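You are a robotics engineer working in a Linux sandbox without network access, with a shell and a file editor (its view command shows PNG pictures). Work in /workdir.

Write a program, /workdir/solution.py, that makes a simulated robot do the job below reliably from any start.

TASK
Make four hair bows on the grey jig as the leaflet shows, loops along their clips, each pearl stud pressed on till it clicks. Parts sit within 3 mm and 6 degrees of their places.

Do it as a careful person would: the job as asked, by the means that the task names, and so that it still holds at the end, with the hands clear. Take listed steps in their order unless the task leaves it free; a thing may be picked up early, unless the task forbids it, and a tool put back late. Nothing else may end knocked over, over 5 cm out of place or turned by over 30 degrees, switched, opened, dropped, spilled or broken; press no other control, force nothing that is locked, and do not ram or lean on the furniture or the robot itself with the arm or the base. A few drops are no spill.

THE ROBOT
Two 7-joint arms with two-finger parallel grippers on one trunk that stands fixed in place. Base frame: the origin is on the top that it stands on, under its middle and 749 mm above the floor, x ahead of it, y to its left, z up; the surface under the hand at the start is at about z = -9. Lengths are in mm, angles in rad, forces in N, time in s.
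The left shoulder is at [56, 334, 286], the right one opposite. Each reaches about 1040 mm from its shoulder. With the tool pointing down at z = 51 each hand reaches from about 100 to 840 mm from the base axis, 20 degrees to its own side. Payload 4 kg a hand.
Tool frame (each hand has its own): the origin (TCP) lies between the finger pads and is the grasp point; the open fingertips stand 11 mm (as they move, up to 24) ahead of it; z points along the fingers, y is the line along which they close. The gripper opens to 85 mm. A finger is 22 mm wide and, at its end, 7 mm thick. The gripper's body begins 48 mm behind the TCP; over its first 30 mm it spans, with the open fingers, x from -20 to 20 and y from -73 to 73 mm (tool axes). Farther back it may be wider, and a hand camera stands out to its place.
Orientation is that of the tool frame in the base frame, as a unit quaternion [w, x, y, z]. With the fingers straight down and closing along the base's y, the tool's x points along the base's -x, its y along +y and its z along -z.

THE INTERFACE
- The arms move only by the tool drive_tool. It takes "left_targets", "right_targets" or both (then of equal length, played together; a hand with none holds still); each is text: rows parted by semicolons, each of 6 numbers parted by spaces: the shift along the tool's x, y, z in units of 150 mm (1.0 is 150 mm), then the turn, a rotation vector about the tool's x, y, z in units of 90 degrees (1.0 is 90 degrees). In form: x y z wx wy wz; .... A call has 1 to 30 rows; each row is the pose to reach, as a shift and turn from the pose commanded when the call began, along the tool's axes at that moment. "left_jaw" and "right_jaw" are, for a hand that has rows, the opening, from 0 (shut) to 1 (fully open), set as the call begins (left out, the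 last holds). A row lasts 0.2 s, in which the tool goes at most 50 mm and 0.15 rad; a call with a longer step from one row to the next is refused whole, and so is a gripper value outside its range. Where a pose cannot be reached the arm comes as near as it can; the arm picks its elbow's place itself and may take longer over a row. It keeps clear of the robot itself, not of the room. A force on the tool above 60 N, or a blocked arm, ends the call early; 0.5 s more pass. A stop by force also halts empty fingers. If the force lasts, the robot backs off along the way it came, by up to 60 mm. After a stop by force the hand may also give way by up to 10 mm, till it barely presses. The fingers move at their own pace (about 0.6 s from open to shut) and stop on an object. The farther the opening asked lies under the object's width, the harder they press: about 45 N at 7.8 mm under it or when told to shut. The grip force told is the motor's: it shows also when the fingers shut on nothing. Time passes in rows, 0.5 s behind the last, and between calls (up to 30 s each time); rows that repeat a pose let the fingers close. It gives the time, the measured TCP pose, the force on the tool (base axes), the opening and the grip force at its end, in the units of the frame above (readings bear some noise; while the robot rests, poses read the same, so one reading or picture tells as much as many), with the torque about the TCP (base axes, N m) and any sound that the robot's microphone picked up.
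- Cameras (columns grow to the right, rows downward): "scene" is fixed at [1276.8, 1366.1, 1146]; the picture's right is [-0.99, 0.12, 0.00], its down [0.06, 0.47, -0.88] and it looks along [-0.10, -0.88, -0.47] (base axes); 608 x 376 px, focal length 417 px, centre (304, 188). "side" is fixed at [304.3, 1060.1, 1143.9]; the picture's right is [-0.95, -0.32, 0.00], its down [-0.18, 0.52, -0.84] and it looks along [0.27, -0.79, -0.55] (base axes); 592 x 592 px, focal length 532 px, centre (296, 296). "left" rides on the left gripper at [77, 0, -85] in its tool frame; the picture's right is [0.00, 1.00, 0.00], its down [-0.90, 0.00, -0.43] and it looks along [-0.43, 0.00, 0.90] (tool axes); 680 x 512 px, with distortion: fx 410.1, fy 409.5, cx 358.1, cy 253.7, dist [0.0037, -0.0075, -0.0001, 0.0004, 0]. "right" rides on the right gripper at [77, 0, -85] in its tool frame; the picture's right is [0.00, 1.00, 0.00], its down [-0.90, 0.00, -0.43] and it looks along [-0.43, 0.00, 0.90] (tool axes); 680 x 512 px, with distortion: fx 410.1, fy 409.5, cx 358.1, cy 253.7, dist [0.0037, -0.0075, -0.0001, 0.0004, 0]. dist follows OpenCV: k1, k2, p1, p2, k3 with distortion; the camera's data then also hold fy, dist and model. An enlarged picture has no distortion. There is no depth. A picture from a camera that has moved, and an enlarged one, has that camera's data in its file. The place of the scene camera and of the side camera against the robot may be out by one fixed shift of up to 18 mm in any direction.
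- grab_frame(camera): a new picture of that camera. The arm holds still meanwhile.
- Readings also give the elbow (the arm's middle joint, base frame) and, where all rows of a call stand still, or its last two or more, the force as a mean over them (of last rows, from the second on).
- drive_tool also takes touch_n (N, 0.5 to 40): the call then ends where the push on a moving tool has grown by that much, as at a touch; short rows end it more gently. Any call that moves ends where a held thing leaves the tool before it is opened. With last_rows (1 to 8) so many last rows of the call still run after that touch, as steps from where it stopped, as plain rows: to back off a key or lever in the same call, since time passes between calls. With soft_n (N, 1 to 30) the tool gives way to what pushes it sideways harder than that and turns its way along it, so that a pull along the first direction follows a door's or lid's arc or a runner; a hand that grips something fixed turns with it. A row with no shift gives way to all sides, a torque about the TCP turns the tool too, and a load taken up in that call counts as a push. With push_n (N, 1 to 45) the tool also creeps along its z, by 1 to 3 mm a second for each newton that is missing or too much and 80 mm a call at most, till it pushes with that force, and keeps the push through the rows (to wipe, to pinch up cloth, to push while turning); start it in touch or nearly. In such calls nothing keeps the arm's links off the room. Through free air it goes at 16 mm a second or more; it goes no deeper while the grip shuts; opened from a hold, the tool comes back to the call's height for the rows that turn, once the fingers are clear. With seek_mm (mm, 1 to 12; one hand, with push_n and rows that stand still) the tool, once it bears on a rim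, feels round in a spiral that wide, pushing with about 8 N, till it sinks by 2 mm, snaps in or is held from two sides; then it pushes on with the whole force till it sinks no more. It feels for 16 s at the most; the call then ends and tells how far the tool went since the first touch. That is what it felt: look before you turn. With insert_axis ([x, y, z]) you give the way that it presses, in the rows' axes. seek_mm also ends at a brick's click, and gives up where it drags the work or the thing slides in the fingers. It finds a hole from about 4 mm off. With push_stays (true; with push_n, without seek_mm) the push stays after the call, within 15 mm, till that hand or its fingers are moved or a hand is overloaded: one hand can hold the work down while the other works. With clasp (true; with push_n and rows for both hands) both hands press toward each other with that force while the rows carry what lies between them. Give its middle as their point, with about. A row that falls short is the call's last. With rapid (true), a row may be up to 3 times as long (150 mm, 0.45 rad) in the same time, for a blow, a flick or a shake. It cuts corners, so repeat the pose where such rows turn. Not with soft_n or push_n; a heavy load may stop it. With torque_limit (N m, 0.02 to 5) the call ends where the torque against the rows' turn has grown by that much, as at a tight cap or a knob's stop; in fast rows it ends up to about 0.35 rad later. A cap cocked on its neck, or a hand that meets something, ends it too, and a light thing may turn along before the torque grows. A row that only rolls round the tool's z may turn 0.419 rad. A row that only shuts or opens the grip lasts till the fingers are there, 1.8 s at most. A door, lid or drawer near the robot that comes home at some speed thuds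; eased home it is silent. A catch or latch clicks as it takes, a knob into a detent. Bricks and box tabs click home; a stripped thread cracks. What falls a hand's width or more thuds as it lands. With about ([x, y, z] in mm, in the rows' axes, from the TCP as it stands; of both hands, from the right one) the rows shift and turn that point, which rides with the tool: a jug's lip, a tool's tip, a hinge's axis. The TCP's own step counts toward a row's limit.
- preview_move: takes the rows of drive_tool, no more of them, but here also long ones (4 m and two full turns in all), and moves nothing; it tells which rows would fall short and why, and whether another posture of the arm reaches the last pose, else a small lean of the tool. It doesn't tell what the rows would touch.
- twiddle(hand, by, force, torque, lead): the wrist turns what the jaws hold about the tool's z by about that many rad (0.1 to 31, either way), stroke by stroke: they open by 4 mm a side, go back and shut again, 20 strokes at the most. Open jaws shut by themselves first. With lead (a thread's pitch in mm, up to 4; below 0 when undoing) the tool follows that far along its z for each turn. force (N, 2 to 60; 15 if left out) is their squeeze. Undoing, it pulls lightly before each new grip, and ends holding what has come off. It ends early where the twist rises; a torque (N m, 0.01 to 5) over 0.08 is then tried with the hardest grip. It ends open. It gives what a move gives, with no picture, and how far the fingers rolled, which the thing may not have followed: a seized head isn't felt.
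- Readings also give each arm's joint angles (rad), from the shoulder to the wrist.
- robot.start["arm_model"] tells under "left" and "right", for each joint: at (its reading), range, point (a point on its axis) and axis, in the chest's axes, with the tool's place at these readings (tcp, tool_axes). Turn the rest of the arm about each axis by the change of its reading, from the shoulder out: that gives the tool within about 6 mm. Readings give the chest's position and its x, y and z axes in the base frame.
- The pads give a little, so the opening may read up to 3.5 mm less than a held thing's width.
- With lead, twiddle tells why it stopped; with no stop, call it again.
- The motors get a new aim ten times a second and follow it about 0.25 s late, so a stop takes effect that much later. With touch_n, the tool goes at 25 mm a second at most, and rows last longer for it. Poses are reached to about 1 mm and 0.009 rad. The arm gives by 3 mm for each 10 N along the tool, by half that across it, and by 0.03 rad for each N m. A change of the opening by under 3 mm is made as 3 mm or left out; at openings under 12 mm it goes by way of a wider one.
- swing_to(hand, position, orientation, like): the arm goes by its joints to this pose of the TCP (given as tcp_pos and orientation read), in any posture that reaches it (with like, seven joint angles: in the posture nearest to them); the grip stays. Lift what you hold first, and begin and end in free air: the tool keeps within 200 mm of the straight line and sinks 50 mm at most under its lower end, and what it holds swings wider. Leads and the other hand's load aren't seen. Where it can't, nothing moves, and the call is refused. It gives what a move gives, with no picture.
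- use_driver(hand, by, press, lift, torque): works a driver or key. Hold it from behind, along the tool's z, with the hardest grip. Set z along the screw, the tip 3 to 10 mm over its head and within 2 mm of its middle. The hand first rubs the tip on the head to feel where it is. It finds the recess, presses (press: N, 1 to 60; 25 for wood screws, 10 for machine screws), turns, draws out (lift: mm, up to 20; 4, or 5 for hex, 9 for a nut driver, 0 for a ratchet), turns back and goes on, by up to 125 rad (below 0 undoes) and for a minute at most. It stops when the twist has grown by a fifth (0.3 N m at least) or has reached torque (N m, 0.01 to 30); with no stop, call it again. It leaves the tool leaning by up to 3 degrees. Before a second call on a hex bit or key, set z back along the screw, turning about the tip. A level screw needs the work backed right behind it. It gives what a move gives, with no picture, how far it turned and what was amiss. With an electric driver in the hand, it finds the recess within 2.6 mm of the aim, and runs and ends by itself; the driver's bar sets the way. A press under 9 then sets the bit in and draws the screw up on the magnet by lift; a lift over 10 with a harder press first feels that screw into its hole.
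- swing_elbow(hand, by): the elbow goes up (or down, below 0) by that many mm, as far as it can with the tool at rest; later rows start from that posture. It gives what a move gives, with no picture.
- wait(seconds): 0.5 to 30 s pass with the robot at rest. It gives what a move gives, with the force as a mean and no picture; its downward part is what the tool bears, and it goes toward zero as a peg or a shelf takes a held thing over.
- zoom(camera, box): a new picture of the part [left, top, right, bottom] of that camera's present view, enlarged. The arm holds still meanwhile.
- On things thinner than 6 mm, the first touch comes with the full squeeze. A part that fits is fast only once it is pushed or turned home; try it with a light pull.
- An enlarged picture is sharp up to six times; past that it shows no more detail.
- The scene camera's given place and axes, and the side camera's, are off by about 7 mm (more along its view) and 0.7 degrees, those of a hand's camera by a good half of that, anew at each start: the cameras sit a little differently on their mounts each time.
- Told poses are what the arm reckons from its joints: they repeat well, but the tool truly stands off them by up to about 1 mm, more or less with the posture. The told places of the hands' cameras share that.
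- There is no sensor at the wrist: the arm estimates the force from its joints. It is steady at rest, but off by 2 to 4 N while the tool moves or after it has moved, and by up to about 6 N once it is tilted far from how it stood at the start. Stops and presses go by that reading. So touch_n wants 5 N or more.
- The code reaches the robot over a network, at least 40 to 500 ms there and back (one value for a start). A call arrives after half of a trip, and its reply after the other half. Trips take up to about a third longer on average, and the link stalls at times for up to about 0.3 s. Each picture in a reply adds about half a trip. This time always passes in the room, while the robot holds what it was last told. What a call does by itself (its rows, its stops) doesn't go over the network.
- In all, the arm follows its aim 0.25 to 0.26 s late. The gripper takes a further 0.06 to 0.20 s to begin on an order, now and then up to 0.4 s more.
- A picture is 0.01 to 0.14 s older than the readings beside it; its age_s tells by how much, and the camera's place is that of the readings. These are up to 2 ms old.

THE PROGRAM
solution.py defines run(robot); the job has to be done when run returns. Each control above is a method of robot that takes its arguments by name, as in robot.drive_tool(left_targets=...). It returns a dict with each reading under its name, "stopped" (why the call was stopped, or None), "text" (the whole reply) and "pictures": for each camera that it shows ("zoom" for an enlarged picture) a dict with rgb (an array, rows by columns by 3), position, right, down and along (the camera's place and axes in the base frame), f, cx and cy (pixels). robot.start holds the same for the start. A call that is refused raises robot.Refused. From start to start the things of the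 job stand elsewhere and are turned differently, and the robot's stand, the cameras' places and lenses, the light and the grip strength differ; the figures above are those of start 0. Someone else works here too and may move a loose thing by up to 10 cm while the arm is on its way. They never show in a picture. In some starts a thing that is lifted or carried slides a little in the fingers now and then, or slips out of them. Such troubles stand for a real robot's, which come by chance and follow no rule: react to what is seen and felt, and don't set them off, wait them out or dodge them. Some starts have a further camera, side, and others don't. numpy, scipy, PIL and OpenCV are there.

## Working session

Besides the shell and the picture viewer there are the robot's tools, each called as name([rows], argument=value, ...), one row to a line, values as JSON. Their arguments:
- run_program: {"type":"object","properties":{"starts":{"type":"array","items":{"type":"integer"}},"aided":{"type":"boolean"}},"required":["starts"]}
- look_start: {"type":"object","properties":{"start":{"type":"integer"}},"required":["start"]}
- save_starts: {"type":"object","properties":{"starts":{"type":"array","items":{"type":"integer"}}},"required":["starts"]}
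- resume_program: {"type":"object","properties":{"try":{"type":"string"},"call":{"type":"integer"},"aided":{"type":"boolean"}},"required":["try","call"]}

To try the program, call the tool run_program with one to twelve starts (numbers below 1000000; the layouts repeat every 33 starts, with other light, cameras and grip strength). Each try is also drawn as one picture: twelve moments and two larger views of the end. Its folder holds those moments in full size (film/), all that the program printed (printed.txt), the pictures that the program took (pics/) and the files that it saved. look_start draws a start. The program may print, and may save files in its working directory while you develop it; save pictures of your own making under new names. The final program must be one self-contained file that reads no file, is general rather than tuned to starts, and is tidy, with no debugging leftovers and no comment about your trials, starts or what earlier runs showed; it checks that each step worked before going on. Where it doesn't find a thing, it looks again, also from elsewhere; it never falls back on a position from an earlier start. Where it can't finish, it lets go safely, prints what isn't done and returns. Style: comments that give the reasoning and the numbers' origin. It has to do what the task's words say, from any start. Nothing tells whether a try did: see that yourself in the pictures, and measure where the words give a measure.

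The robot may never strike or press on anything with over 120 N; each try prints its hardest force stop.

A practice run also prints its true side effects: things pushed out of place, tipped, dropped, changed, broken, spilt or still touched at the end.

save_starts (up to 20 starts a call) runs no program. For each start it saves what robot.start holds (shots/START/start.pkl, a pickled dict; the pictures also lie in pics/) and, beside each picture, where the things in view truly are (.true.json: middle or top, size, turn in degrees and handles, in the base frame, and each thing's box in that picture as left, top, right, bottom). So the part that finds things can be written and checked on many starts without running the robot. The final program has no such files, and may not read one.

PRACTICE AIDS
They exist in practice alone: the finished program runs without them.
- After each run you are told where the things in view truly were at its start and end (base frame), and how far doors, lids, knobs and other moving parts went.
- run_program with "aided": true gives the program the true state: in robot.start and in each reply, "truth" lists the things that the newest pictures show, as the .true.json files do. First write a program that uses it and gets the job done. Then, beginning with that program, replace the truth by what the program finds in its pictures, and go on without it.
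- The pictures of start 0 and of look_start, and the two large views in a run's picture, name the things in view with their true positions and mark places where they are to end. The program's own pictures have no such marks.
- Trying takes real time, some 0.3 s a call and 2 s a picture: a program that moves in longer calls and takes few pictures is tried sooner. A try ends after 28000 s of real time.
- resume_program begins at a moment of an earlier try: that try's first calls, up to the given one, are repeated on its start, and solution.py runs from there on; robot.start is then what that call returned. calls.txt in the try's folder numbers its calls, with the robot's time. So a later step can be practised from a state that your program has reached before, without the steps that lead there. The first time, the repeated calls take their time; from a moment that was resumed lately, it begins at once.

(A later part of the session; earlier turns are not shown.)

```bash
cd /workdir && sed -n 1138,1560p solution.py
```

```text
        unlike = colour_distances(dots, [drawn([dot]) for dot in DOTS])
        nests = np.roll(NESTS, min((0, 2), key=lambda k: np.trace(np.roll(unlike, k, axis=1))), axis=0)
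        # A small loop's wings end 28 mm from the post, and a large one's show beyond them.
        return {kind: [drawn([nest + (out, 0, 0), nest - (out, 0, 0)]) for nest in nests]
                for kind, out in ((LARGE, 34), (SMALL, 19))}

    def stations(self):
        """Spots 200 mm apart, all over the bench beside and in front of the leaflet.

        Steel mirrors the bench and hardly shows from some places, so each survey has other spots.
        """
        middle = origin(self.jig.pose) - BOARD_FLOOR * UP
        shift = 100 * towards(2.4 * self.surveys) * (self.surveys > 0)
        spots = []
        for i, j in itertools.product(range(-4, 5), repeat=2):
            spot = middle + shift + self.leaflet.pose[:3, :3] @ (200 * i + 100 * j, 173 * j, 0)
            along, behind, _ = apply(inverse(self.leaflet.pose), spot)
            if (length(spot - middle) < 650 and length((spot - self.arm.shoulder)[:2]) < 900
                    and spot[0] > 50 and behind < (120 if abs(along) > 180 else 0)):
                spots.append(spot)
        return spots

    def overlook(self, spot, radius):
        """Walls may stand near the bench's ends, so the hand keeps towards the jig."""
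        slant = 0.45 * (spot - origin(self.jig.pose)) - 440 * UP
        view = self.pilot.look(spot, self.pilot.gazing(spot, slant), 440, radius)
        view.cover += self.leaflet.solids
        return view

    def survey(self, kinds, near):
        """Looks the bench over, beginning near a point, till four parts of each kind are known."""
        spots = self.stations()
        while spots and any(map(self.lacks, kinds)):
            centres = np.array([thing.middle for thing in self.tops()])
            costs = [length(spot - near) + 3 * length(centres - spot).min() for spot in spots]
            near = spots.pop(np.argmin(costs))
            self.scan(near)
        self.surveys += 1

    def scan(self, spot):
        """Brings the list up to date with what lies round a spot."""
        try:
            if len(self.known(BOARD)) < 2:
                self.spot_board(spot)
            view = self.overlook(spot, 165)
        except Trouble as trouble:
            print("Skipping a look:", trouble)
            return
        for thing in list(self.pilot.things):
            if thing.kind in STEPS and not thing.mounted and self.is_gone(thing, view):
                self.forget(thing)
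            else:
                view.explain(thing)
        finds = [find for kind in (LARGE, SMALL, STUD, CLIP) for find in self.spot_parts(kind, view, spot)]
        if finds:
            self.confirm(finds)

    def spot_board(self, spot):
        """A board that shows in a wide view round the spot is then measured from over its own middle."""
        point = np.r_[spot[:2], self.pilot.table]
        for radius, reach, least in ((WHOLE, 300, 0.3), (190, 30, 0.45)):
            view = self.overlook(point, radius)
            for thing in self.pilot.things:
                view.explain(thing)
            board = self.spot_large(BOARD, view, point, reach, least)
            if not board or any(length(board.middle - top.middle) < 195 for top in self.tops()):
                return
            point = origin(board.pose)
        self.pilot.things.append(board)

    def is_gone(self, part, view):
        shape = part.kind.shape
        if not view.shows(part.corners).all():
            return False
        pose = fit(shape, part.pose, [view], (2, 2, 1, 0.01, 0.01, 0.02), 1.5)
        return agreement(shape, pose, [view]) < 0.25

    def spot_parts(self, kind, view, spot):
        """The new parts that the view seems to show. For one that has gone missing, it looks harder."""
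        faces = [turns_of(kind, rest, 2.5) for rest in rests_of(kind, spot - 3 * UP)]
        usual = sum(faces[:1 if kind in LOOPS else 2], [])
        if not self.misses(kind):
            return list(self.candidates(kind, view, usual, 220, 0.02))
        # It may have fallen onto the jig or a bow, and stand on edge or lean there.
        rises = (0, 14, 30, 45) if length(spot - self.jig.middle) < 200 else (0,)
        level = [moved(pose, rise * UP) for pose in sum(faces, []) for rise in rises]
        finds = list(self.candidates(kind, view, level, 220, 0.02))
        if all(score < 0.7 for score, _, _ in finds):
            if kind in LOOPS:   # its edges may lie over those of the bow beneath
                view = self.arm.picture(spot, 165)
                for thing in self.pilot.things:
                    if thing.kind is kind or not thing.mounted:
                        view.explain(thing)
            tips = np.r_[ring(20 * DEG, 0, 6), ring(40 * DEG, 0, 8)]
            tipped = [moved(pose, (rise + 5) * UP, tip) for pose in usual for rise in rises for tip in tips]
            finds += self.candidates(kind, view, tipped, 130, 0.1)
        return finds

    def candidates(self, kind, view, poses, reach, tilt):
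        """Yields (agreement, part, enlarged picture) for parts that lie about like one of the poses."""
        shape, spread = kind.shape, (5, 5, 6, tilt, tilt, 0.1)
        for score, guess in itertools.islice(view.search(shape, poses, reach, 2), 8):
            if score < 0.42:
                break
            part = Thing(kind, fit(shape, guess, [view], spread, 2))
            if agreement(shape, part.pose, [view]) < 0.33:
                continue
            close = self.arm.picture(part.middle, shape.radius + 8)
            part.pose = fit(shape, part.pose, [close], spread, 1.5)
            score = agreement(shape, part.pose, [close])
            if score > 0.4:
                yield score, part, close
            if score > 0.7:
                view.explain(part)

    def confirm(self, finds):
        """A second view tells true parts, and their heights, from marks on the floor or a wall."""
        if not any(self.pilot.fly(self.arm.aim @ frame((0, aside, 0))) for aside in (70, -70)):
            return
        rated = []
        for _, part, first in finds:
            shape = part.kind.shape
            views = [first, self.arm.picture(part.middle, shape.radius + 12)]
            _, part.pose = locate(part, views, np.arange(0, 60, 6) - self.height_of(part))
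            if part.kind in LOOPS:
                # The wings are open at their edges, so of a loop on edge only the hub tells.
                places = oblong(0.6 * shape.radius, 4, 10) if tilt_of(part.pose) < 1 else ring(2, 5, 4)
                patches = np.concatenate([places + shift for shift in ring(2, 0, 8)])
                part.colour = first.colour(apply(part.pose, patches))
            slack = (1, 1, 1, 0.002, 0.002, 0.002)   # from so far, the two views may differ by a millimetre
            scores = [best_fit(shape, [part.pose], [view], slack, 1.5, piece=0)[0] for view in views]
            rated.append((min(scores), part))
        for score, part in sorted(rated, key=lambda entry: -entry[0]):
            doubts = sum(length(place - part.middle) < 20 for place in self.doubts)
            # A faint likeness of a missing clip is worth the close look that comes before any grip.
            lenient = part.kind is CLIP and self.misses(CLIP) and not doubts
            if score > (0.36 if lenient else min(0.48 + 0.07 * doubts, 0.68)) and self.can_be_there(part):
                self.pilot.things.append(part)

    def height_of(self, part):
        return part.foot[2] - self.pilot.table

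    def clashes(self, part):
        """The other parts, and any arm's base, that it would lie within. On a post, unlike parts do."""
        return [other for other in self.pilot.things
                if other is not part and other.kind in (COLUMN, *STEPS) and part.overlaps(other)
                and (other.kind is part.kind or not other.mounted)]

    def can_be_there(self, part):
        """A part lies clear of the robot's trunk, on something, and not within another part."""
        on_jig = length(part.middle - self.jig.middle) < 170
        highest = JIG_HEIGHT + POST_HEIGHT if on_jig else BOARD_FLOOR + 12
        return (length(part.middle[:2]) > 100 and -5 < self.height_of(part) < highest
                and not self.clashes(part))

    def examine(self, part, tool):
        """Measures a loose part. Whatever else was listed in its place is then taken off the list."""
        if not self.measure(part, tool) or any(other.mounted for other in self.clashes(part)):
            self.doubt(part)
            raise Trouble("it isn't where it was seen")
        for other in self.clashes(part):
            if other.kind in STEPS:
                self.forget(other)

    def measure(self, part, tool):
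        """Fits the part to two close views, taken with the hand turned like tool.

        Unless they plainly show it upright, two more are taken across the first ones.
        """
        shape, views = part.kind.shape, []
        twist = self.pilot.twist(tool)
        across = self.pilot.gazing(part.middle, -UP, twist - np.copysign(90 * DEG, twist))
        for stance, margin in ((tool, 12), (across, 24)):
            for aside in (35, -35):
                views.insert(0, self.pilot.look(part.middle, stance, 190, shape.radius + margin, aside))
                views[0].cover += self.cover(part.middle, but=part)
            score, pose = locate(part, views, range(-12, 13, 3))
            if score > 0.65 and tilt_of(pose) < 0.1:
                break
        # The views tell its height to a millimetre or so. What it lies flat on tells it better.
        level = (2, 2, 0.01, 1e-4, 1e-4, 0.05)
        flat = best_fit(shape, self.rests_near(part.kind, pose), views, level, 1, piece=0)
        if flat[0] > max(score - 0.15, 0.45):
            score, pose = flat
        if score > 0.45:
            part.pose = pose
        return score > 0.45

    def rests_near(self, kind, pose):
        """Yields the pose laid flat on the bench, a board or the jig, if it is nearly so."""
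        for level in (0, BOARD_FLOOR, JIG_HEIGHT):
            for rest in rests_of(kind, (self.pilot.table + level) * UP):
                axis = 0 if tilt_of(rest) < 0.5 else 2
                rest = moved(rest, turn=UP * (bearing(pose[:, axis]) - bearing(rest[:, axis])))
                shift = apply(pose, kind.shape.middle) - apply(rest, kind.shape.middle)
                if abs(shift[2]) < 3 and np.allclose(abs(pose[2, :3]), abs(rest[2, :3]), atol=0.1):
                    yield moved(rest, shift * (1, 1, 0))


# ----------------------------------------------------------------------------
# Planning grips
# ----------------------------------------------------------------------------

def grips_of(part, drop):
    """Yields (tool, width, hold) that pinch the part's round middle; hold is small near the pads' edges.

    The hand may lean about the line along which it closes, which does not disturb the part.
    That gives it reach, and lets it stand up a part that lies on its side. With drop, the
    fingertips may reach that much farther down the part, which then can't be set right down.
    """
    kind, up = part.kind, part.pose[2, :3]
    floor, pinch = kind.grip
    ground = (kind.shape.corners @ up).min() + 1.8
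    if kind in LOOPS:   # the pads only just fit into the waist between the wings
        headings, pitches, offsets = np.radians([0, 180]), range(-12, 13, 6), (0,)
    else:
        headings = np.radians(range(0, 360, 15)) + (bearing(up) if up[2] < 0.98 else 0)
        pitches, offsets = range(-132, 133, 6), (0, 3.5, -3.5, 7, -7)
    depths = np.arange(15, 1.9, -0.25)   # of the fingertips beyond the pinch
    for heading, pitch in itertools.product(headings, pitches):
        tool = tool_pose(pinch * UP, heading) @ frame(turn=(0, pitch * DEG, 0))
        # The tips have to clear what the part lies on now, and what it will sit on.
        x, y, z = (np.array([UP, up]) @ tool[:3, :3]).T
        room = (pinch - floor + drop, pinch * up[2] - ground) - PAD * abs(x) - 18 * abs(y)
        for offset in offsets if z[1] < -0.45 else ():
            # The deepest grip is the best, but beside a rim or a nest's wall the tips must stay higher.
            for depth in depths[(room + offset * x + depths[:, None] * z >= 0).all(axis=1)][:19:9]:
                grip = tool @ frame((offset, 0, depth - fingertip(kind.width)))
                yield part.pose @ grip, kind.width, depth * (PAD - abs(offset))


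def rough_grips_of(part, shoulder):
    """Yields grips that take the part anywhere and any way round, the hand leaning for reach or room.

    The part shifts as the pads close on it, so they only serve to bring it to a better spot.
    """
    shape, outward = part.kind.shape, towards(bearing(part.middle - shoulder) - 90 * DEG)
    places = (0, 0.7, -0.7, 0.95, -0.95)   # along the part, as shares of its radius
    for along, heading, lean in itertools.product(places, range(0, 360, 30), range(-18, 28, 3)):
        tool = tool_pose(part.middle + along * shape.radius * part.pose[:3, 0],
                         bearing(part.pose[:, 0]) + heading * DEG, lean * DEG * outward)
        points = apply(inverse(tool) @ part.pose, shape.surface)
        _, y, z = points[abs(points[:, 0]) < PAD].T
        width, tool = np.ptp(y), tool @ frame((0, (y.min() + y.max()) / 2, 0))
        pinch = max(z[y < y.min() + 3].min(), z[y > y.max() - 3].min())
        room = tool[2, 3] - part.foot[2] - 1.5 - abs(tool[2, :2]) @ (PAD, width / 2 + 10.5)
        for tips in np.arange(room / -tool[2, 2], pinch + 2, -2.25)[:3]:
            hold = (tips - pinch) * PAD * (1 - abs(along)) * (0.03 if heading % 90 else 1)
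            yield tool @ frame((0, 0, tips - fingertip(width - 3))), width, hold


@dataclass
class Goal:
    """Where a part is to go: any of the poses, on top of the parts below."""
    poses: list
    below: list = ()
    drop: float = 0.0     # how far the poses are above where it will come to rest
    rough: bool = False   # whether it only has to get about there


class Planner:
    """Chooses how a part is gripped, so that the arm can both take it and put it down."""

    def __init__(self, pilot):
        self.pilot, self.arm = pilot, pilot.arm
        self.used = []   # (tool, opening) of grips so far: if a part still lies there, its grip failed

    def strain(self, tool):
        """Small for an upright hand with its last joint mid range."""
        return 1 + tool[2, 2] + 0.003 * self.pilot.twist(tool) ** 2

    def is_open_to(self, tool, boxes, obstacles, ease):
        """Whether the hand can come straight down to the pose from flying height."""
        rise = origin(self.pilot.lifted(tool, FLYING_HEIGHT + 18)) - origin(tool)
        way = (moved(tool, share * rise) for share in (0, 1, 0.3))
        return (self.pilot.lowest(tool) > self.pilot.table - 3
                and all(self.pilot.allows(pose, boxes, obstacles, ease) for pose in way)
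                and not any(is_near(tool, other) for other in self.pilot.barred))

    def obstacles_round(self, part, but):
        """Leaves out what the part lies on, which its grips reckon with."""
        obstacles = self.pilot.obstacles(but)
        return obstacles[obstacles[:, 2] > part.foot[2] + 2.5] + UP

    def setting(self, part, held, width, goal, tight=False):
        """The best pose of the tool that brings the part, so held, to the goal; or None."""
        margin, ease = (0.5, 0.2) if tight else (2, 0.3)
        boxes = hand_boxes(max(width, part.kind.width) + 9, margin)
        obstacles = self.obstacles_round(Thing(part.kind, goal.poses[0]), [part, *goal.below])
        tools = sorted((pose @ inverse(held) for pose in goal.poses), key=self.strain)
        return next((tool for tool in tools if self.is_open_to(tool, boxes, obstacles, ease)), None)

    def grasps(self, part, goal):
        """Yields (tool, width, opening) that suit both the part and the goal."""
        for tool, width, opening in itertools.islice(self.takes(part, goal), 600):
            if self.setting(part, inverse(tool) @ part.pose, width, goal) is not None:
                yield tool, width, opening

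    def takes(self, part, goal):
        """Yields the grips for which there is room where the part lies; roomy, upright, firm ones first."""
        # Only a part that is threaded on a post may be gripped round it.
        round_it = [other for other in self.pilot.things
                    if other.mounted and length((other.middle - part.middle)[:2]) < 3]
        obstacles = self.obstacles_round(part, [part, *round_it])
        carry, options = goal.poses[0] @ inverse(part.pose), []
        grips = rough_grips_of(part, self.arm.shoulder) if goal.rough else grips_of(part, goal.drop)
        for tool, width, hold in grips:
            upright = -(carry @ tool)[2, 2]
            cost = self.strain(tool) + 1 - upright + 1 / hold
            # To less than 12 mm the fingers would go by way of a wider opening.
            for extra, gap, margin in ((0, 4.5, 3), (0.1, 3, 1), (0.5, 1.5, 0)) if upright > 0.45 else ():
                opening = max(width + 2 * gap, 12.5)
                failures = sum(is_near(tool, other) for other, wide in self.used if wide == opening)
                options.append((cost + extra + 0.3 * failures, tool, width, opening, margin))
        for _, tool, width, opening, margin in sorted(options, key=lambda option: option[0]):
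            if opening <= OPEN and self.is_open_to(tool, hand_boxes(opening, margin), obstacles, 0.22):
                yield tool, width, opening

    def free_spots(self, part):
        """Six roomy spots nearby and in easy reach: on the jig, the boards or the bench between."""
        tops = [thing for thing in self.pilot.things if thing.kind in (JIG, BOARD)]
        grid = 30.0 * np.array(list(itertools.product(range(-16, 17), range(-16, 17), [0])))
        outline = faces_of(np.concatenate([top.corners[:, :2] for top in tops]))
        spots = []
        for top in tops:
            if top.kind is JIG:
                bench = origin(top.pose) - JIG_HEIGHT * UP + grid
                spots += [origin(top.pose), *bench[within(bench[:, :2], outline, 10)]]
            else:
                spots += [*apply(top.pose, grid[abs(grid).max(axis=1) <= 90] + BOARD_FLOOR * UP)]
        obstacles, reach = self.pilot.obstacles([part]), 0.93 * self.arm.links[:2].sum()
        spots = [spot for spot in spots if length((spot - self.arm.shoulder)[:2]) < reach]
        room = [length((obstacles[obstacles[:, 2] > spot[2] + 2] - spot)[:, :2]).min() for spot in spots]
        room = np.minimum(np.array(room) - part.kind.shape.radius, 20)
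        return [spots[k] for k in np.argsort(length(spots - part.middle) / 50 - room)[:6] if room[k] > 4]

    def stopover(self, part, goal):
        """Where to set down a part that can't be taken to the goal as it lies.

        It is stood up on a free spot, or else laid there so turned that it can be stood up next.
        If it is hemmed in or too far out for that, a rough grip brings it there.
        """
        kind = part.kind
        spots = [spot for spot in self.free_spots(part) if any(self.grasps(Thing(kind, frame(spot)), goal))]

        def stands(spot):
            # The pads are longer than a stud: stood up from its side, it is let go a little early.
            return [Goal(likes_of(kind, frame(spot + drop * UP)), drop=drop)
                    for drop in ((0, 5, 9) if kind is STUD else (0,))]

        anywhere = Goal([frame()], drop=9 if kind is STUD else 0)
        for spot in spots if any(self.takes(part, anywhere)) else ():
            for stop in stands(spot):
                if any(self.grasps(part, stop)):
                    return stop
        # A loop on edge or a stud on its pearl is let go aslant, a finger's thickness high, to topple back.
        topples = tilt_of(part.pose) > (60 if kind in LOOPS else 105) * DEG
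        tipped = moved(part.pose, turn=35 * DEG * unit(turn_between(part.pose[:3, 2], UP)))
        ways = [rough for rough in (False, True) if any(self.takes(part, Goal([part.pose], rough=rough)))]
        others = []
        for rough, spot, turn in itertools.product(ways, spots, (0, 45, -45, 90, -90, 135, -135, 180)):
            laid = Thing(kind, moved(tipped if rough and topples else part.pose, turn=turn * DEG * UP))
            laid.pose = moved(laid.pose, spot - laid.foot + (7 * UP if rough and topples else 0))
            stop = Goal([laid.pose], rough=rough)
            if any(self.grasps(part, stop)):
                if (rough and topples) or any(self.grasps(laid, stands(spot)[-1])):
                    return stop
                others.append(stop)
        if not others:
            raise Trouble("the fingers can't get at it")
        return others[part.tries % len(others)]   # any change may open a way


# ----------------------------------------------------------------------------
# Taking parts and setting them down
# ----------------------------------------------------------------------------

class Hand:
    """Takes one part at a time, and knows how it sits in the fingers."""

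    def __init__(self, scout, planner):
        self.scout, self.planner = scout, planner
        self.pilot, self.arm = scout.pilot, scout.arm
        self.source = None   # the tool's pose where it took its load

    def reach_for(self, part, goal):
        """Brings the open fingers down round the part, after a last look at it. Gives its width there."""
        arm, pilot, shape = self.arm, self.pilot, part.kind.shape
        for tool, width, opening in itertools.islice(self.planner.grasps(part, goal), 40):
            if pilot.hover(tool):
                break
        else:
            raise Trouble("the arm can't get at it")
        self.planner.used.append((tool, opening))
        arm.set_jaw(opening)
        self.descend(pilot.lifted(tool, part.corners[:, 2].max() + 6 - pilot.table))
        view = arm.picture(part.middle, shape.radius + 8)
        view.cover += self.scout.cover(part.middle, but=part)
        score, pose = best_fit(shape, [part.pose], [view], (2, 2, 0.1, 0.002, 0.002, 0.02), 1.5)
        if score < 0.35 or length(origin(pose) - origin(part.pose)) > 2.5:
            self.scout.doubt(part)
            raise Trouble("it isn't under the fingers")
        self.descend(tool)
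        return width

    def descend(self, tool):
        if self.arm.feel(tool) > 2.5:
            raise Trouble("the hand touched something on its way down")

    def pick(self, part, goal):
        arm, width = self.arm, self.reach_for(part, goal)
        held = inverse(arm.pose) @ part.pose
        arm.set_jaw(width - part.kind.squeeze)
        if not arm.holds_something() or arm.opening > width + 3:
            arm.set_jaw(max(arm.opening, width) + 9)
            self.scout.doubt(part)
            raise Trouble("the fingers didn't close on its middle")
        if not goal.rough:   # the pads have centred the part and laid its axis flat against them
            held = moved(held, turn=turn_between(held[:3, 2], unit(held[:3, 2] * (1, 0, 1))))
            held[1, 3] = 0
        self.scout.forget(part)
        self.pilot.load, self.source = replace(part, pose=held), arm.aim
```

```bash
cd /workdir && sed -n 1560,1981p solution.py
```

```text
    def check_load(self):
        """Measures how the part sits in the fingers now: it may slide down, and a clip turn on its post."""
        arm, load = self.arm, self.pilot.load
        if not arm.holds_something():
            raise Trouble("it has slipped out of the fingers")
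        shape = load.kind.shape
        if load.kind in LOOPS:   # they are soft
            shape = shape.narrowed(min(1, arm.opening / load.kind.width))
        view = arm.picture(apply(arm.pose, load.middle), shape.radius + 12)
        guess, axes = arm.pose @ load.pose, tool_pose(UP, bearing(arm.pose[:, 1]) - 90 * DEG)[:3, :3]
        turns = np.radians([0, 5, -5, 10, -10] if load.kind is CLIP else [0])
        guesses = [moved(guess @ frame(turn=turn * UP), -slide * UP)
                   for turn in turns for slide in (0, -2, 2, 4, 7)]
        spread = (0.1, 0.3, 2, 0.002, 0.005, 0.05)
        score, pose = best_fit(shape, guesses, [view], spread, 1.5, axes)
        if score < 0.35:
            raise Trouble("it doesn't sit in the fingers as it should")
        # Its size in the picture tells where it is along the line of sight about as well as the grip did.
        guesses = [moved(pose, far * unit(origin(pose) - view.eye)) for far in (0, -2, 2, -4, 4)]
        _, seen = best_fit(shape, guesses, [view], (1, *spread[1:]), 1.5, axes)
        pose = moved(pose, (origin(seen) - origin(pose)) / 2)
        load.pose = inverse(arm.pose) @ pose

    def setting(self, goal):
        """The tool's pose that would set the load at the goal. It never sits quite as was planned."""
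        for tight in (False, True):
            tool = self.planner.setting(self.pilot.load, self.pilot.load.pose, self.arm.opening, goal, tight)
            if tool is not None:
                return tool
        raise Trouble("there is no room for the hand at its place")

    def line_up(self, goal, tool):
        """Hovers over the goal and corrects the tool's pose for how the load sits now."""
        if not self.pilot.hover(tool):
            raise Trouble("the arm can't bring it to its place")
        if not goal.rough:
            self.check_load()
        tools = [pose @ inverse(self.pilot.load.pose) for pose in goal.poses]
        return min(tools, key=lambda other: length(difference(other, tool)[3:]))

    def set_down(self, goal):
        self.arm.feel(moved(self.line_up(goal, self.setting(goal)), -UP))
        self.release()

    def align(self, parts, turns):
        """Turns a bow's loops, by the turns that they lack, with the fingers in both their waists.

        One turned alone would drag the other along. The hand only moves with its fingers
        loose, so that it can't wrench the clip out of the nest.
        """
        arm, pilot, large = self.arm, self.pilot, parts[1]
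        half = wrap(turns[-1] - turns[0], np.pi) / 2
        midway = moved(large.pose, turn=-half * UP)
        points = np.concatenate([apply(inverse(midway) @ loop.pose, loop.kind.shape.surface)
                                 for loop in parts[1:3]])
        wide = min(np.ptp(points[abs(points[:, 0]) < PAD + 2, 1]) + 7, OPEN)
        grip = tool_pose((LARGE.grip[0] + fingertip(wide)) * UP, 0)
        tool = self.planner.setting(large, inverse(grip), wide - 9, Goal(likes_of(LARGE, midway), parts))
        if tool is None or not pilot.hover(tool):
            raise Trouble("the hand can't come over the loops")
        arm.set_jaw(wide)
        self.descend(tool)
        loose = np.arange(LARGE.width + 6, wide - 3, 8)[::-1]
        straight = moved(tool, turn=wrap(turns[0] + half, np.pi) * UP)
        try:
            for pose, opening in [(tool, opening) for opening in loose] + [(straight, LARGE.width - 2)]:
                # The fingertips advance as they close, so the hand rises by as much.
                pose = moved(pose, UP * (fingertip(opening) - fingertip(wide)))
                arm.nudge(line_to(pose, arm.aim, 3))
                arm.set_jaw(opening)
        finally:
            arm.set_jaw(max(arm.opening, LARGE.width) + 9)
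        pilot.rise()

    def put_back(self):
        """Lowers the load where it came from, till it touches, and lets go."""
        if not self.pilot.hover(self.source):
            self.source = moved(self.arm.aim, UP * (self.pilot.table - self.pilot.lowest(self.arm.aim)))
        self.arm.feel(moved(self.source, -UP))
        self.release()

    def release(self):
        """Opens the fingers and lifts them clear. Gives the part, where it should now be."""
        arm, load = self.arm, self.pilot.load
        part = replace(load, pose=arm.pose @ load.pose)
        arm.set_jaw(max(arm.opening, load.kind.width) + 9)
        self.pilot.load = None
        self.pilot.things.append(part)
        self.pilot.rise()
        return part


# ----------------------------------------------------------------------------
# Making the bows
# ----------------------------------------------------------------------------

SETBACKS = 14   # after so many with one part, its bow is given up
ROUNDS = 110    # sixteen parts, four presses and four checks take 24 if all goes well


@dataclass(eq=False)
class Bow:
    number: int
    site: np.ndarray   # the middle of its nest's floor; later the point there under the post's tip
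    parts: list
    setbacks: int = 0
    clicked: bool = False
    checked: bool = False   # whether it was seen whole and straight after the last touch

    @property
    def step(self):
        """The number of the part that is next; a stud counts as on only once it has clicked."""
        return min(len(self.parts), len(STEPS) - (not self.clicked))

    @property
    def task(self):
        what = STEPS[self.step].name if self.step < len(STEPS) else "last check"
        return f"{what} for bow {self.number + 1}"

    def goal_for(self, kind):
        return Goal(likes_of(kind, self.site @ frame(kind.seat * UP)), list(self.parts))

    def misfit(self, part):
        """The shift and turn that would take the part to its place."""
        return min((difference(pose, part.pose) for pose in self.goal_for(part.kind).poses),
                   key=lambda way: length(way[3:]))

    def bears(self, part):
        """Whether the part is in its place. Till it is pressed, a stud wobbles 2 mm higher."""
        off, slack = self.misfit(part), 1.6 if part.kind is STUD and not self.clicked else 1
        return length(off[:2]) < 2.5 and abs(off[2]) < 3 * slack and length(off[3:5]) < 6 * DEG * slack


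class Maker:
    """Takes the parts to the jig one by one, and sees to it that each sits right."""

    def __init__(self, arm):
        self.arm, self.pilot = arm, Pilot(arm)
        self.scout, self.planner = Scout(self.pilot), Planner(self.pilot)
        self.hand = Hand(self.scout, self.planner)
        self.bows = []
        self.colours = {}

    def prepare(self, turn):
        """Finds the jig, the leaflet and the parts. Another turn (in degrees) gives other views."""
        scout = self.scout
        self.arm.correction = np.eye(4)   # the calibration begins with the camera as it is told
        with self.noting("Raising the arm"):
            self.pilot.take_off()
        scout.find_jig(turn)
        self.colours = scout.read_leaflet(scout.find_leaflet(turn), scout.calibrate(turn))
        level = frame(origin(scout.jig.pose), bearing(scout.jig.pose[:, 0]) * UP)
        self.bows = [Bow(number, level @ frame(nest), []) for number, nest in enumerate(NESTS)]
        scout.survey(STEPS, scout.jig.middle)

    def choose(self, kind, bow):
        """The nearest loose part that may go on the bow: any clip or stud, but the loop of its colour."""
        self.scout.survey([kind], origin(self.arm.pose))
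        parts = self.scout.known(kind)
        if parts and kind in LOOPS:
            # Print and ribbon differ in hue, so the best whole pairing counts.
            # With a loop missing, it is trusted only where it is also about the nearest.
            unlike = colour_distances([part.colour for part in parts], self.colours[kind])
            parts = [parts[k] for k, number in zip(*linear_sum_assignment(unlike)) if number == bow.number
                     and (not self.scout.lacks(kind) or unlike[k, number] < unlike[k].min() + 0.03)]
        parts = [part for part in parts if not part.mounted]
        if not parts:
            bow.setbacks += SETBACKS // 4   # the whole bench has been searched
            self.scout.doubts.clear()
            raise Trouble("no such part is in sight")
        return min(parts, key=lambda part: length(part.middle - origin(bow.site)) + 150 * part.tries)

    def locate_site(self, bow, tool):
        """Measures the nest or the post afresh, past the fingers and their load on either side."""
        arm, load, views = self.arm, self.pilot.load, []
        for aside in (36, -36):
            if self.pilot.fly(tool @ frame((0, aside, 0))):
                views.append(arm.picture(origin(bow.site) + UP * (25 if bow.parts else 0), 42))
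                views[-1].cover += load.kind.shape.solids_at(arm.pose @ load.pose)
        level = (3, 3, 0.01, 1e-4, 1e-4, 1e-4)   # its height is known better than these views tell it
        shifts = np.r_[[(0, 0, 0)], ring(2, 0, 6)]
        if bow.parts:
            top = bow.parts[-1]
            guesses = [moved(top.pose, shift) for shift in shifts]
            score, pose = best_fit(top.kind.shape, guesses, views, (*level[:5], 0.1), 1.5, piece=0)
            site = moved(bow.site, (origin(pose) - origin(bow.site)) * (1, 1, 0))
            for view in views:
                view.cover += self.scout.cover(origin(site), but=bow.parts[0])
            clear, post = best_fit(POST, [site], views, level, 1)
            if clear > 0.4:   # a plain post is proof enough, as a jolt may have turned the loop beneath
                score, site = max(score, clear - 0.2), post
        else:
            for view in views:
                view.cover += self.scout.cover(origin(bow.site))
            nest = frame(NESTS[bow.number])
            guesses = [moved(bow.site @ inverse(nest), shift) for shift in shifts]
            score, pose = best_fit(JIG.shape, guesses, views, level, 1.5)
            site = pose @ nest
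        if score < 0.35:
            raise Trouble("its place on the jig doesn't look as it should")
        bow.site = moved(bow.site, origin(site) - origin(bow.site))

    def insert(self, bow):
        """Brings the load into the nest or onto the post, by sight, and down it by touch."""
        kind = self.pilot.load.kind
        travel = (POST_HEIGHT if bow.parts else NEST_HEIGHT) - kind.seat
        # The play is 0.5 mm a side, and the nest's chamfer or the post's tip adds 1 mm.
        # If the part lands on a rim, it is lifted and tried about that far to each side.
        nudges = ring(1.5, 0, 6)
        for some in (nudges[:0], nudges[::3], nudges[[1, 4, 2, 5]]):
            tool = self.hand.setting(bow.goal_for(kind))
            self.locate_site(bow, tool)
            tool = self.hand.line_up(bow.goal_for(kind), tool)
            for nudge in np.r_[[(0, 0, 0)], some]:
                aim = moved(tool, apply(frame(turn=UP * (bearing(tool[:, 1]) + 90 * DEG)), nudge))
                self.pilot.glide(moved(aim, UP * (travel + 4)))
                self.arm.feel(moved(aim, -1.5 * UP))
                if self.arm.pose[2, 3] - aim[2, 3] < 0.55 * travel:
                    return
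                self.pilot.glide(moved(aim, UP * (travel + 4)))
        raise Trouble("it doesn't go down in its place")

    def inspect(self, part, bow):
        """Looks whether the part is down in its place, and once more from the side if it seems not."""
        for turn in (0, 70):
            off = bow.misfit(part)   # each look starts from its place, so that no bad fit is carried on
            part.pose = moved(part.pose, off[:3], off[3:] * (1, 1, 0))
            seen = self.scout.measure(part, self.pilot.gazing(part.middle, -UP, turn * DEG))
            if seen and bow.bears(part):
                off = bow.misfit(part)   # what it rests on tells its height and tilt better
                part.pose = moved(part.pose, off[2] * UP, off[3:] * (1, 1, 0))
                return True
        return False

    def mount(self, kind, bow):
        """Fetches the part, sets it in its place and checks it there."""
        part, goal = self.choose(kind, bow), bow.goal_for(kind)
        part.tries += 1
        # It is measured with the hand turned as for the grip, so that the arm's errors cancel.
        from_above = self.pilot.gazing(part.middle, -UP), 0, 25
        tool, _, opening = next(self.planner.grasps(part, goal), from_above)
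        self.arm.set_jaw(opening)
        self.scout.examine(part, tool)
        if not bow.bears(part):
            if not any(self.planner.grasps(part, goal)):
                stop = self.planner.stopover(part, goal)
                self.hand.pick(part, stop)
                self.hand.set_down(stop)
                return
            self.hand.pick(part, goal)
            self.arm.clicks = 0
            self.insert(bow)
            part = self.hand.release()
            bow.clicked = kind is STUD and self.arm.clicks > 0
        if not self.inspect(part, bow):
            raise Trouble("it doesn't sit in its place")
        part.mounted, bow.setbacks = True, 0
        bow.parts.append(part)
        if kind is not CLIP:
            self.straighten(bow)

    def measure_turns(self, bow):
        """Looks straight down on the bow. Gives the turn that each of its loops lacks."""
        middle, loops = bow.parts[1].middle, bow.parts[1:3]
        view = self.pilot.look(middle, self.pilot.gazing(middle, -UP), 190, LARGE.shape.radius + 8)
        fingers = view.cover
        for loop in loops[::-1]:
            view.cover = fingers + self.scout.cover(middle, but=loop)
            guesses = [moved(loop.pose, turn=turn * DEG * UP) for turn in (-3, 3, *range(0, 180, 6))]
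            score, loop.pose = best_fit(loop.kind.shape, guesses, [view], (1, 1, 0.01, 1e-4, 1e-4, 0.1), 2)
            if score < 0.35:
                raise Trouble(f"the {loop.kind.name} can't be made out on the post")
        return [bow.misfit(loop)[5] for loop in loops]

    def straighten(self, bow):
        """Loops turn freely on the post. The task allows 6 degrees; they are brought well within that."""
        for limit in (2.5, 2.5, 3.5, 4.5):
            turns = self.measure_turns(bow)
            if np.abs(turns).max() < limit * DEG:
                return
            for other in self.bows:   # the fingers come near them, so they are looked at again
                other.checked = False
            self.hand.align(bow.parts, turns)
        raise Trouble("the loops don't stay along the clip")

    def press(self, bow):
        """Presses on the pearl with the shut fingertips, ever harder, till the click is heard."""
        arm, stud = self.arm, bow.parts[-1]
        on_top = tool_pose((STUD.shape.corners[:, 2].max() + fingertip(0)) * UP, 0)
        tool = self.planner.setting(stud, inverse(on_top), 0, bow.goal_for(STUD))
        arm.set_jaw(0)
        if tool is None or not self.pilot.hover(tool):
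            raise Trouble("the hand can't come over it")
        arm.clicks, shift = 0, np.zeros(3)
        if arm.feel(moved(tool, -UP)) > 7:
            raise Trouble("it stands too high to be on the post")
        for _ in range(24):
            # Push fits take up to about 42 N, the reading may be 4 N out, and the arm stops at 60.
            if arm.clicks or length(arm.force) > 53 or arm.pose[2, 3] < tool[2, 3] - 5:
                break
            # The arm gives by 1.5 mm for 3 to 5 N. It gives sideways too, which would tip the clip.
            step = (origin(tool) - origin(arm.pose)) * (1, 1, 0) - 1.5 * UP
            shift += step
            if arm.follow([moved(arm.aim, step)] * 2):
                break
        arm.follow(line_to(moved(arm.aim, -shift), arm.aim, 3))
        bow.clicked = arm.clicks > 0
        self.pilot.rise()
        if not bow.clicked:
            raise Trouble("it doesn't click")

    def check(self, bow):
        """A finished bow has its stud right down, at its place, and its loops along the clip."""
        if not self.inspect(bow.parts[-1], bow):
            raise Trouble("the stud has clicked, but the bow doesn't sit right")
        self.straighten(bow)
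        bow.checked, bow.setbacks = True, 0

    def free_hand(self):
        """Puts back what the hand still holds, lifts it clear and opens it."""
        if self.pilot.load and self.arm.holds_something():
            self.hand.put_back()
        self.pilot.load = None
        self.pilot.rise()
        self.arm.set_jaw(OPEN)

    def recover(self, bow):
        """Frees the hand, and looks at how things lie wherever something went wrong."""
        spots = []
        for _ in range(3):
            spots.append(np.r_[origin(self.arm.pose)[:2], self.pilot.table + BOARD_FLOOR])
            with self.noting("Freeing the hand"):
                self.free_hand()
                break
        for spot in spots:
            self.scout.scan(spot)
        if bow.setbacks > 1:
            self.follow_jig()
            if bow.parts and not bow.clicked and not self.is_covered(bow):
                if not self.inspect(bow.parts[-1], bow):
                    bow.parts.pop().mounted = False

    def is_covered(self, bow):
        """Whether a part that is still to go on may be lying on the bow and hiding it."""
        kind = STEPS[bow.step]
        near = [part for part in self.scout.known(kind) if length((part.middle - origin(bow.site))[:2]) < 50]
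        return kind is not bow.parts[-1].kind and (self.scout.lacks(kind) or bool(near))

    def follow_jig(self):
        """The jig is loose. If it has been moved, all that is on it has gone along."""
        jig = self.scout.jig
        view = self.pilot.look(jig.middle, self.pilot.gazing(jig.middle, -UP), 400, WHOLE)
        view.cover += self.scout.cover(jig.middle)
        found = self.scout.spot_large(JIG, view, origin(jig.pose), 130, 0.35)
        if not found:
            raise Trouble("the jig can't be made out")
        jig.pose = max(likes_of(JIG, found.pose), key=lambda pose: pose[:, 0] @ jig.pose[:, 0])
        for bow in self.bows:
            nest = jig.pose @ frame(NESTS[bow.number])
            if length(origin(nest) - origin(bow.site)) > 2:   # more than the clip's play
                for part in bow.parts:
                    part.pose = nest @ inverse(bow.site) @ part.pose
                bow.site = nest

    @contextlib.contextmanager
    def noting(self, what):
        """Tells of a step that fails, and goes on. A fit that is left without data fails its step too."""
        try:
            yield
        except (Trouble, self.arm.robot.Refused, ValueError, IndexError) as trouble:
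            print(f"{what}: {trouble}")

    def work(self):
        """Does each step of the leaflet on all four bows before the next."""
        for _ in range(ROUNDS):
            bows = [bow for bow in self.bows if not bow.checked and bow.setbacks < SETBACKS]
            if not bows:
                return
            # A bow that keeps failing waits for the others, which may clear the way for it.
            bow = min(bows, key=lambda bow: (bow.step, bow.setbacks // 4, -len(bow.parts), -bow.setbacks))
            if bow.setbacks % 5 == 0:   # what stood in the arm's way may be gone by now
                self.pilot.barred.clear()
            bow.setbacks += 1
            with self.noting(f"The {bow.task}"):
                if len(bow.parts) < len(STEPS):
                    self.mount(STEPS[bow.step], bow)
                elif not bow.clicked:
                    self.press(bow)
                else:
                    self.check(bow)
                continue
            with self.noting("Looking things over"):
                self.recover(bow)

    def finish(self):
        """Takes the hand well clear, looks at all the bows from there, and tells what isn't done."""
        undone = [f"all from the {bow.task} on" for bow in self.bows if not bow.checked]
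        with self.noting("Taking the hand away"):
            self.free_hand()
            if self.bows:
                middle = self.scout.jig.middle
                view = self.pilot.look(middle, self.pilot.gazing(middle, -UP), 360, 135)
                undone += [f"bow {bow.number + 1}, which has left its place" for bow in self.bows
                           if bow.checked and self.scout.is_gone(bow.parts[-1], view)]
        if undone or not self.bows:
            print(f"Not done: {'; '.join(undone) or 'all four bows'}.")
        else:
            print("All four bows are made.")


def run(robot):
    maker, idle = Maker(Arm(robot, "right")), Arm(robot, "left")
    maker.pilot.things.append(Thing(COLUMN, frame(idle.shoulder * (1, 1, 0))))
    with maker.noting("Parking the left arm"):   # the right one reaches all things, and needs the room
        idle.swing(tool_pose(idle.shoulder + 400 * towards(60 * DEG) + 80 * UP, -120 * DEG))
    for turn in (0, 20, -20):
        with maker.noting("Looking round"):
            maker.prepare(turn)
            break
    maker.work()
    maker.finish()
```

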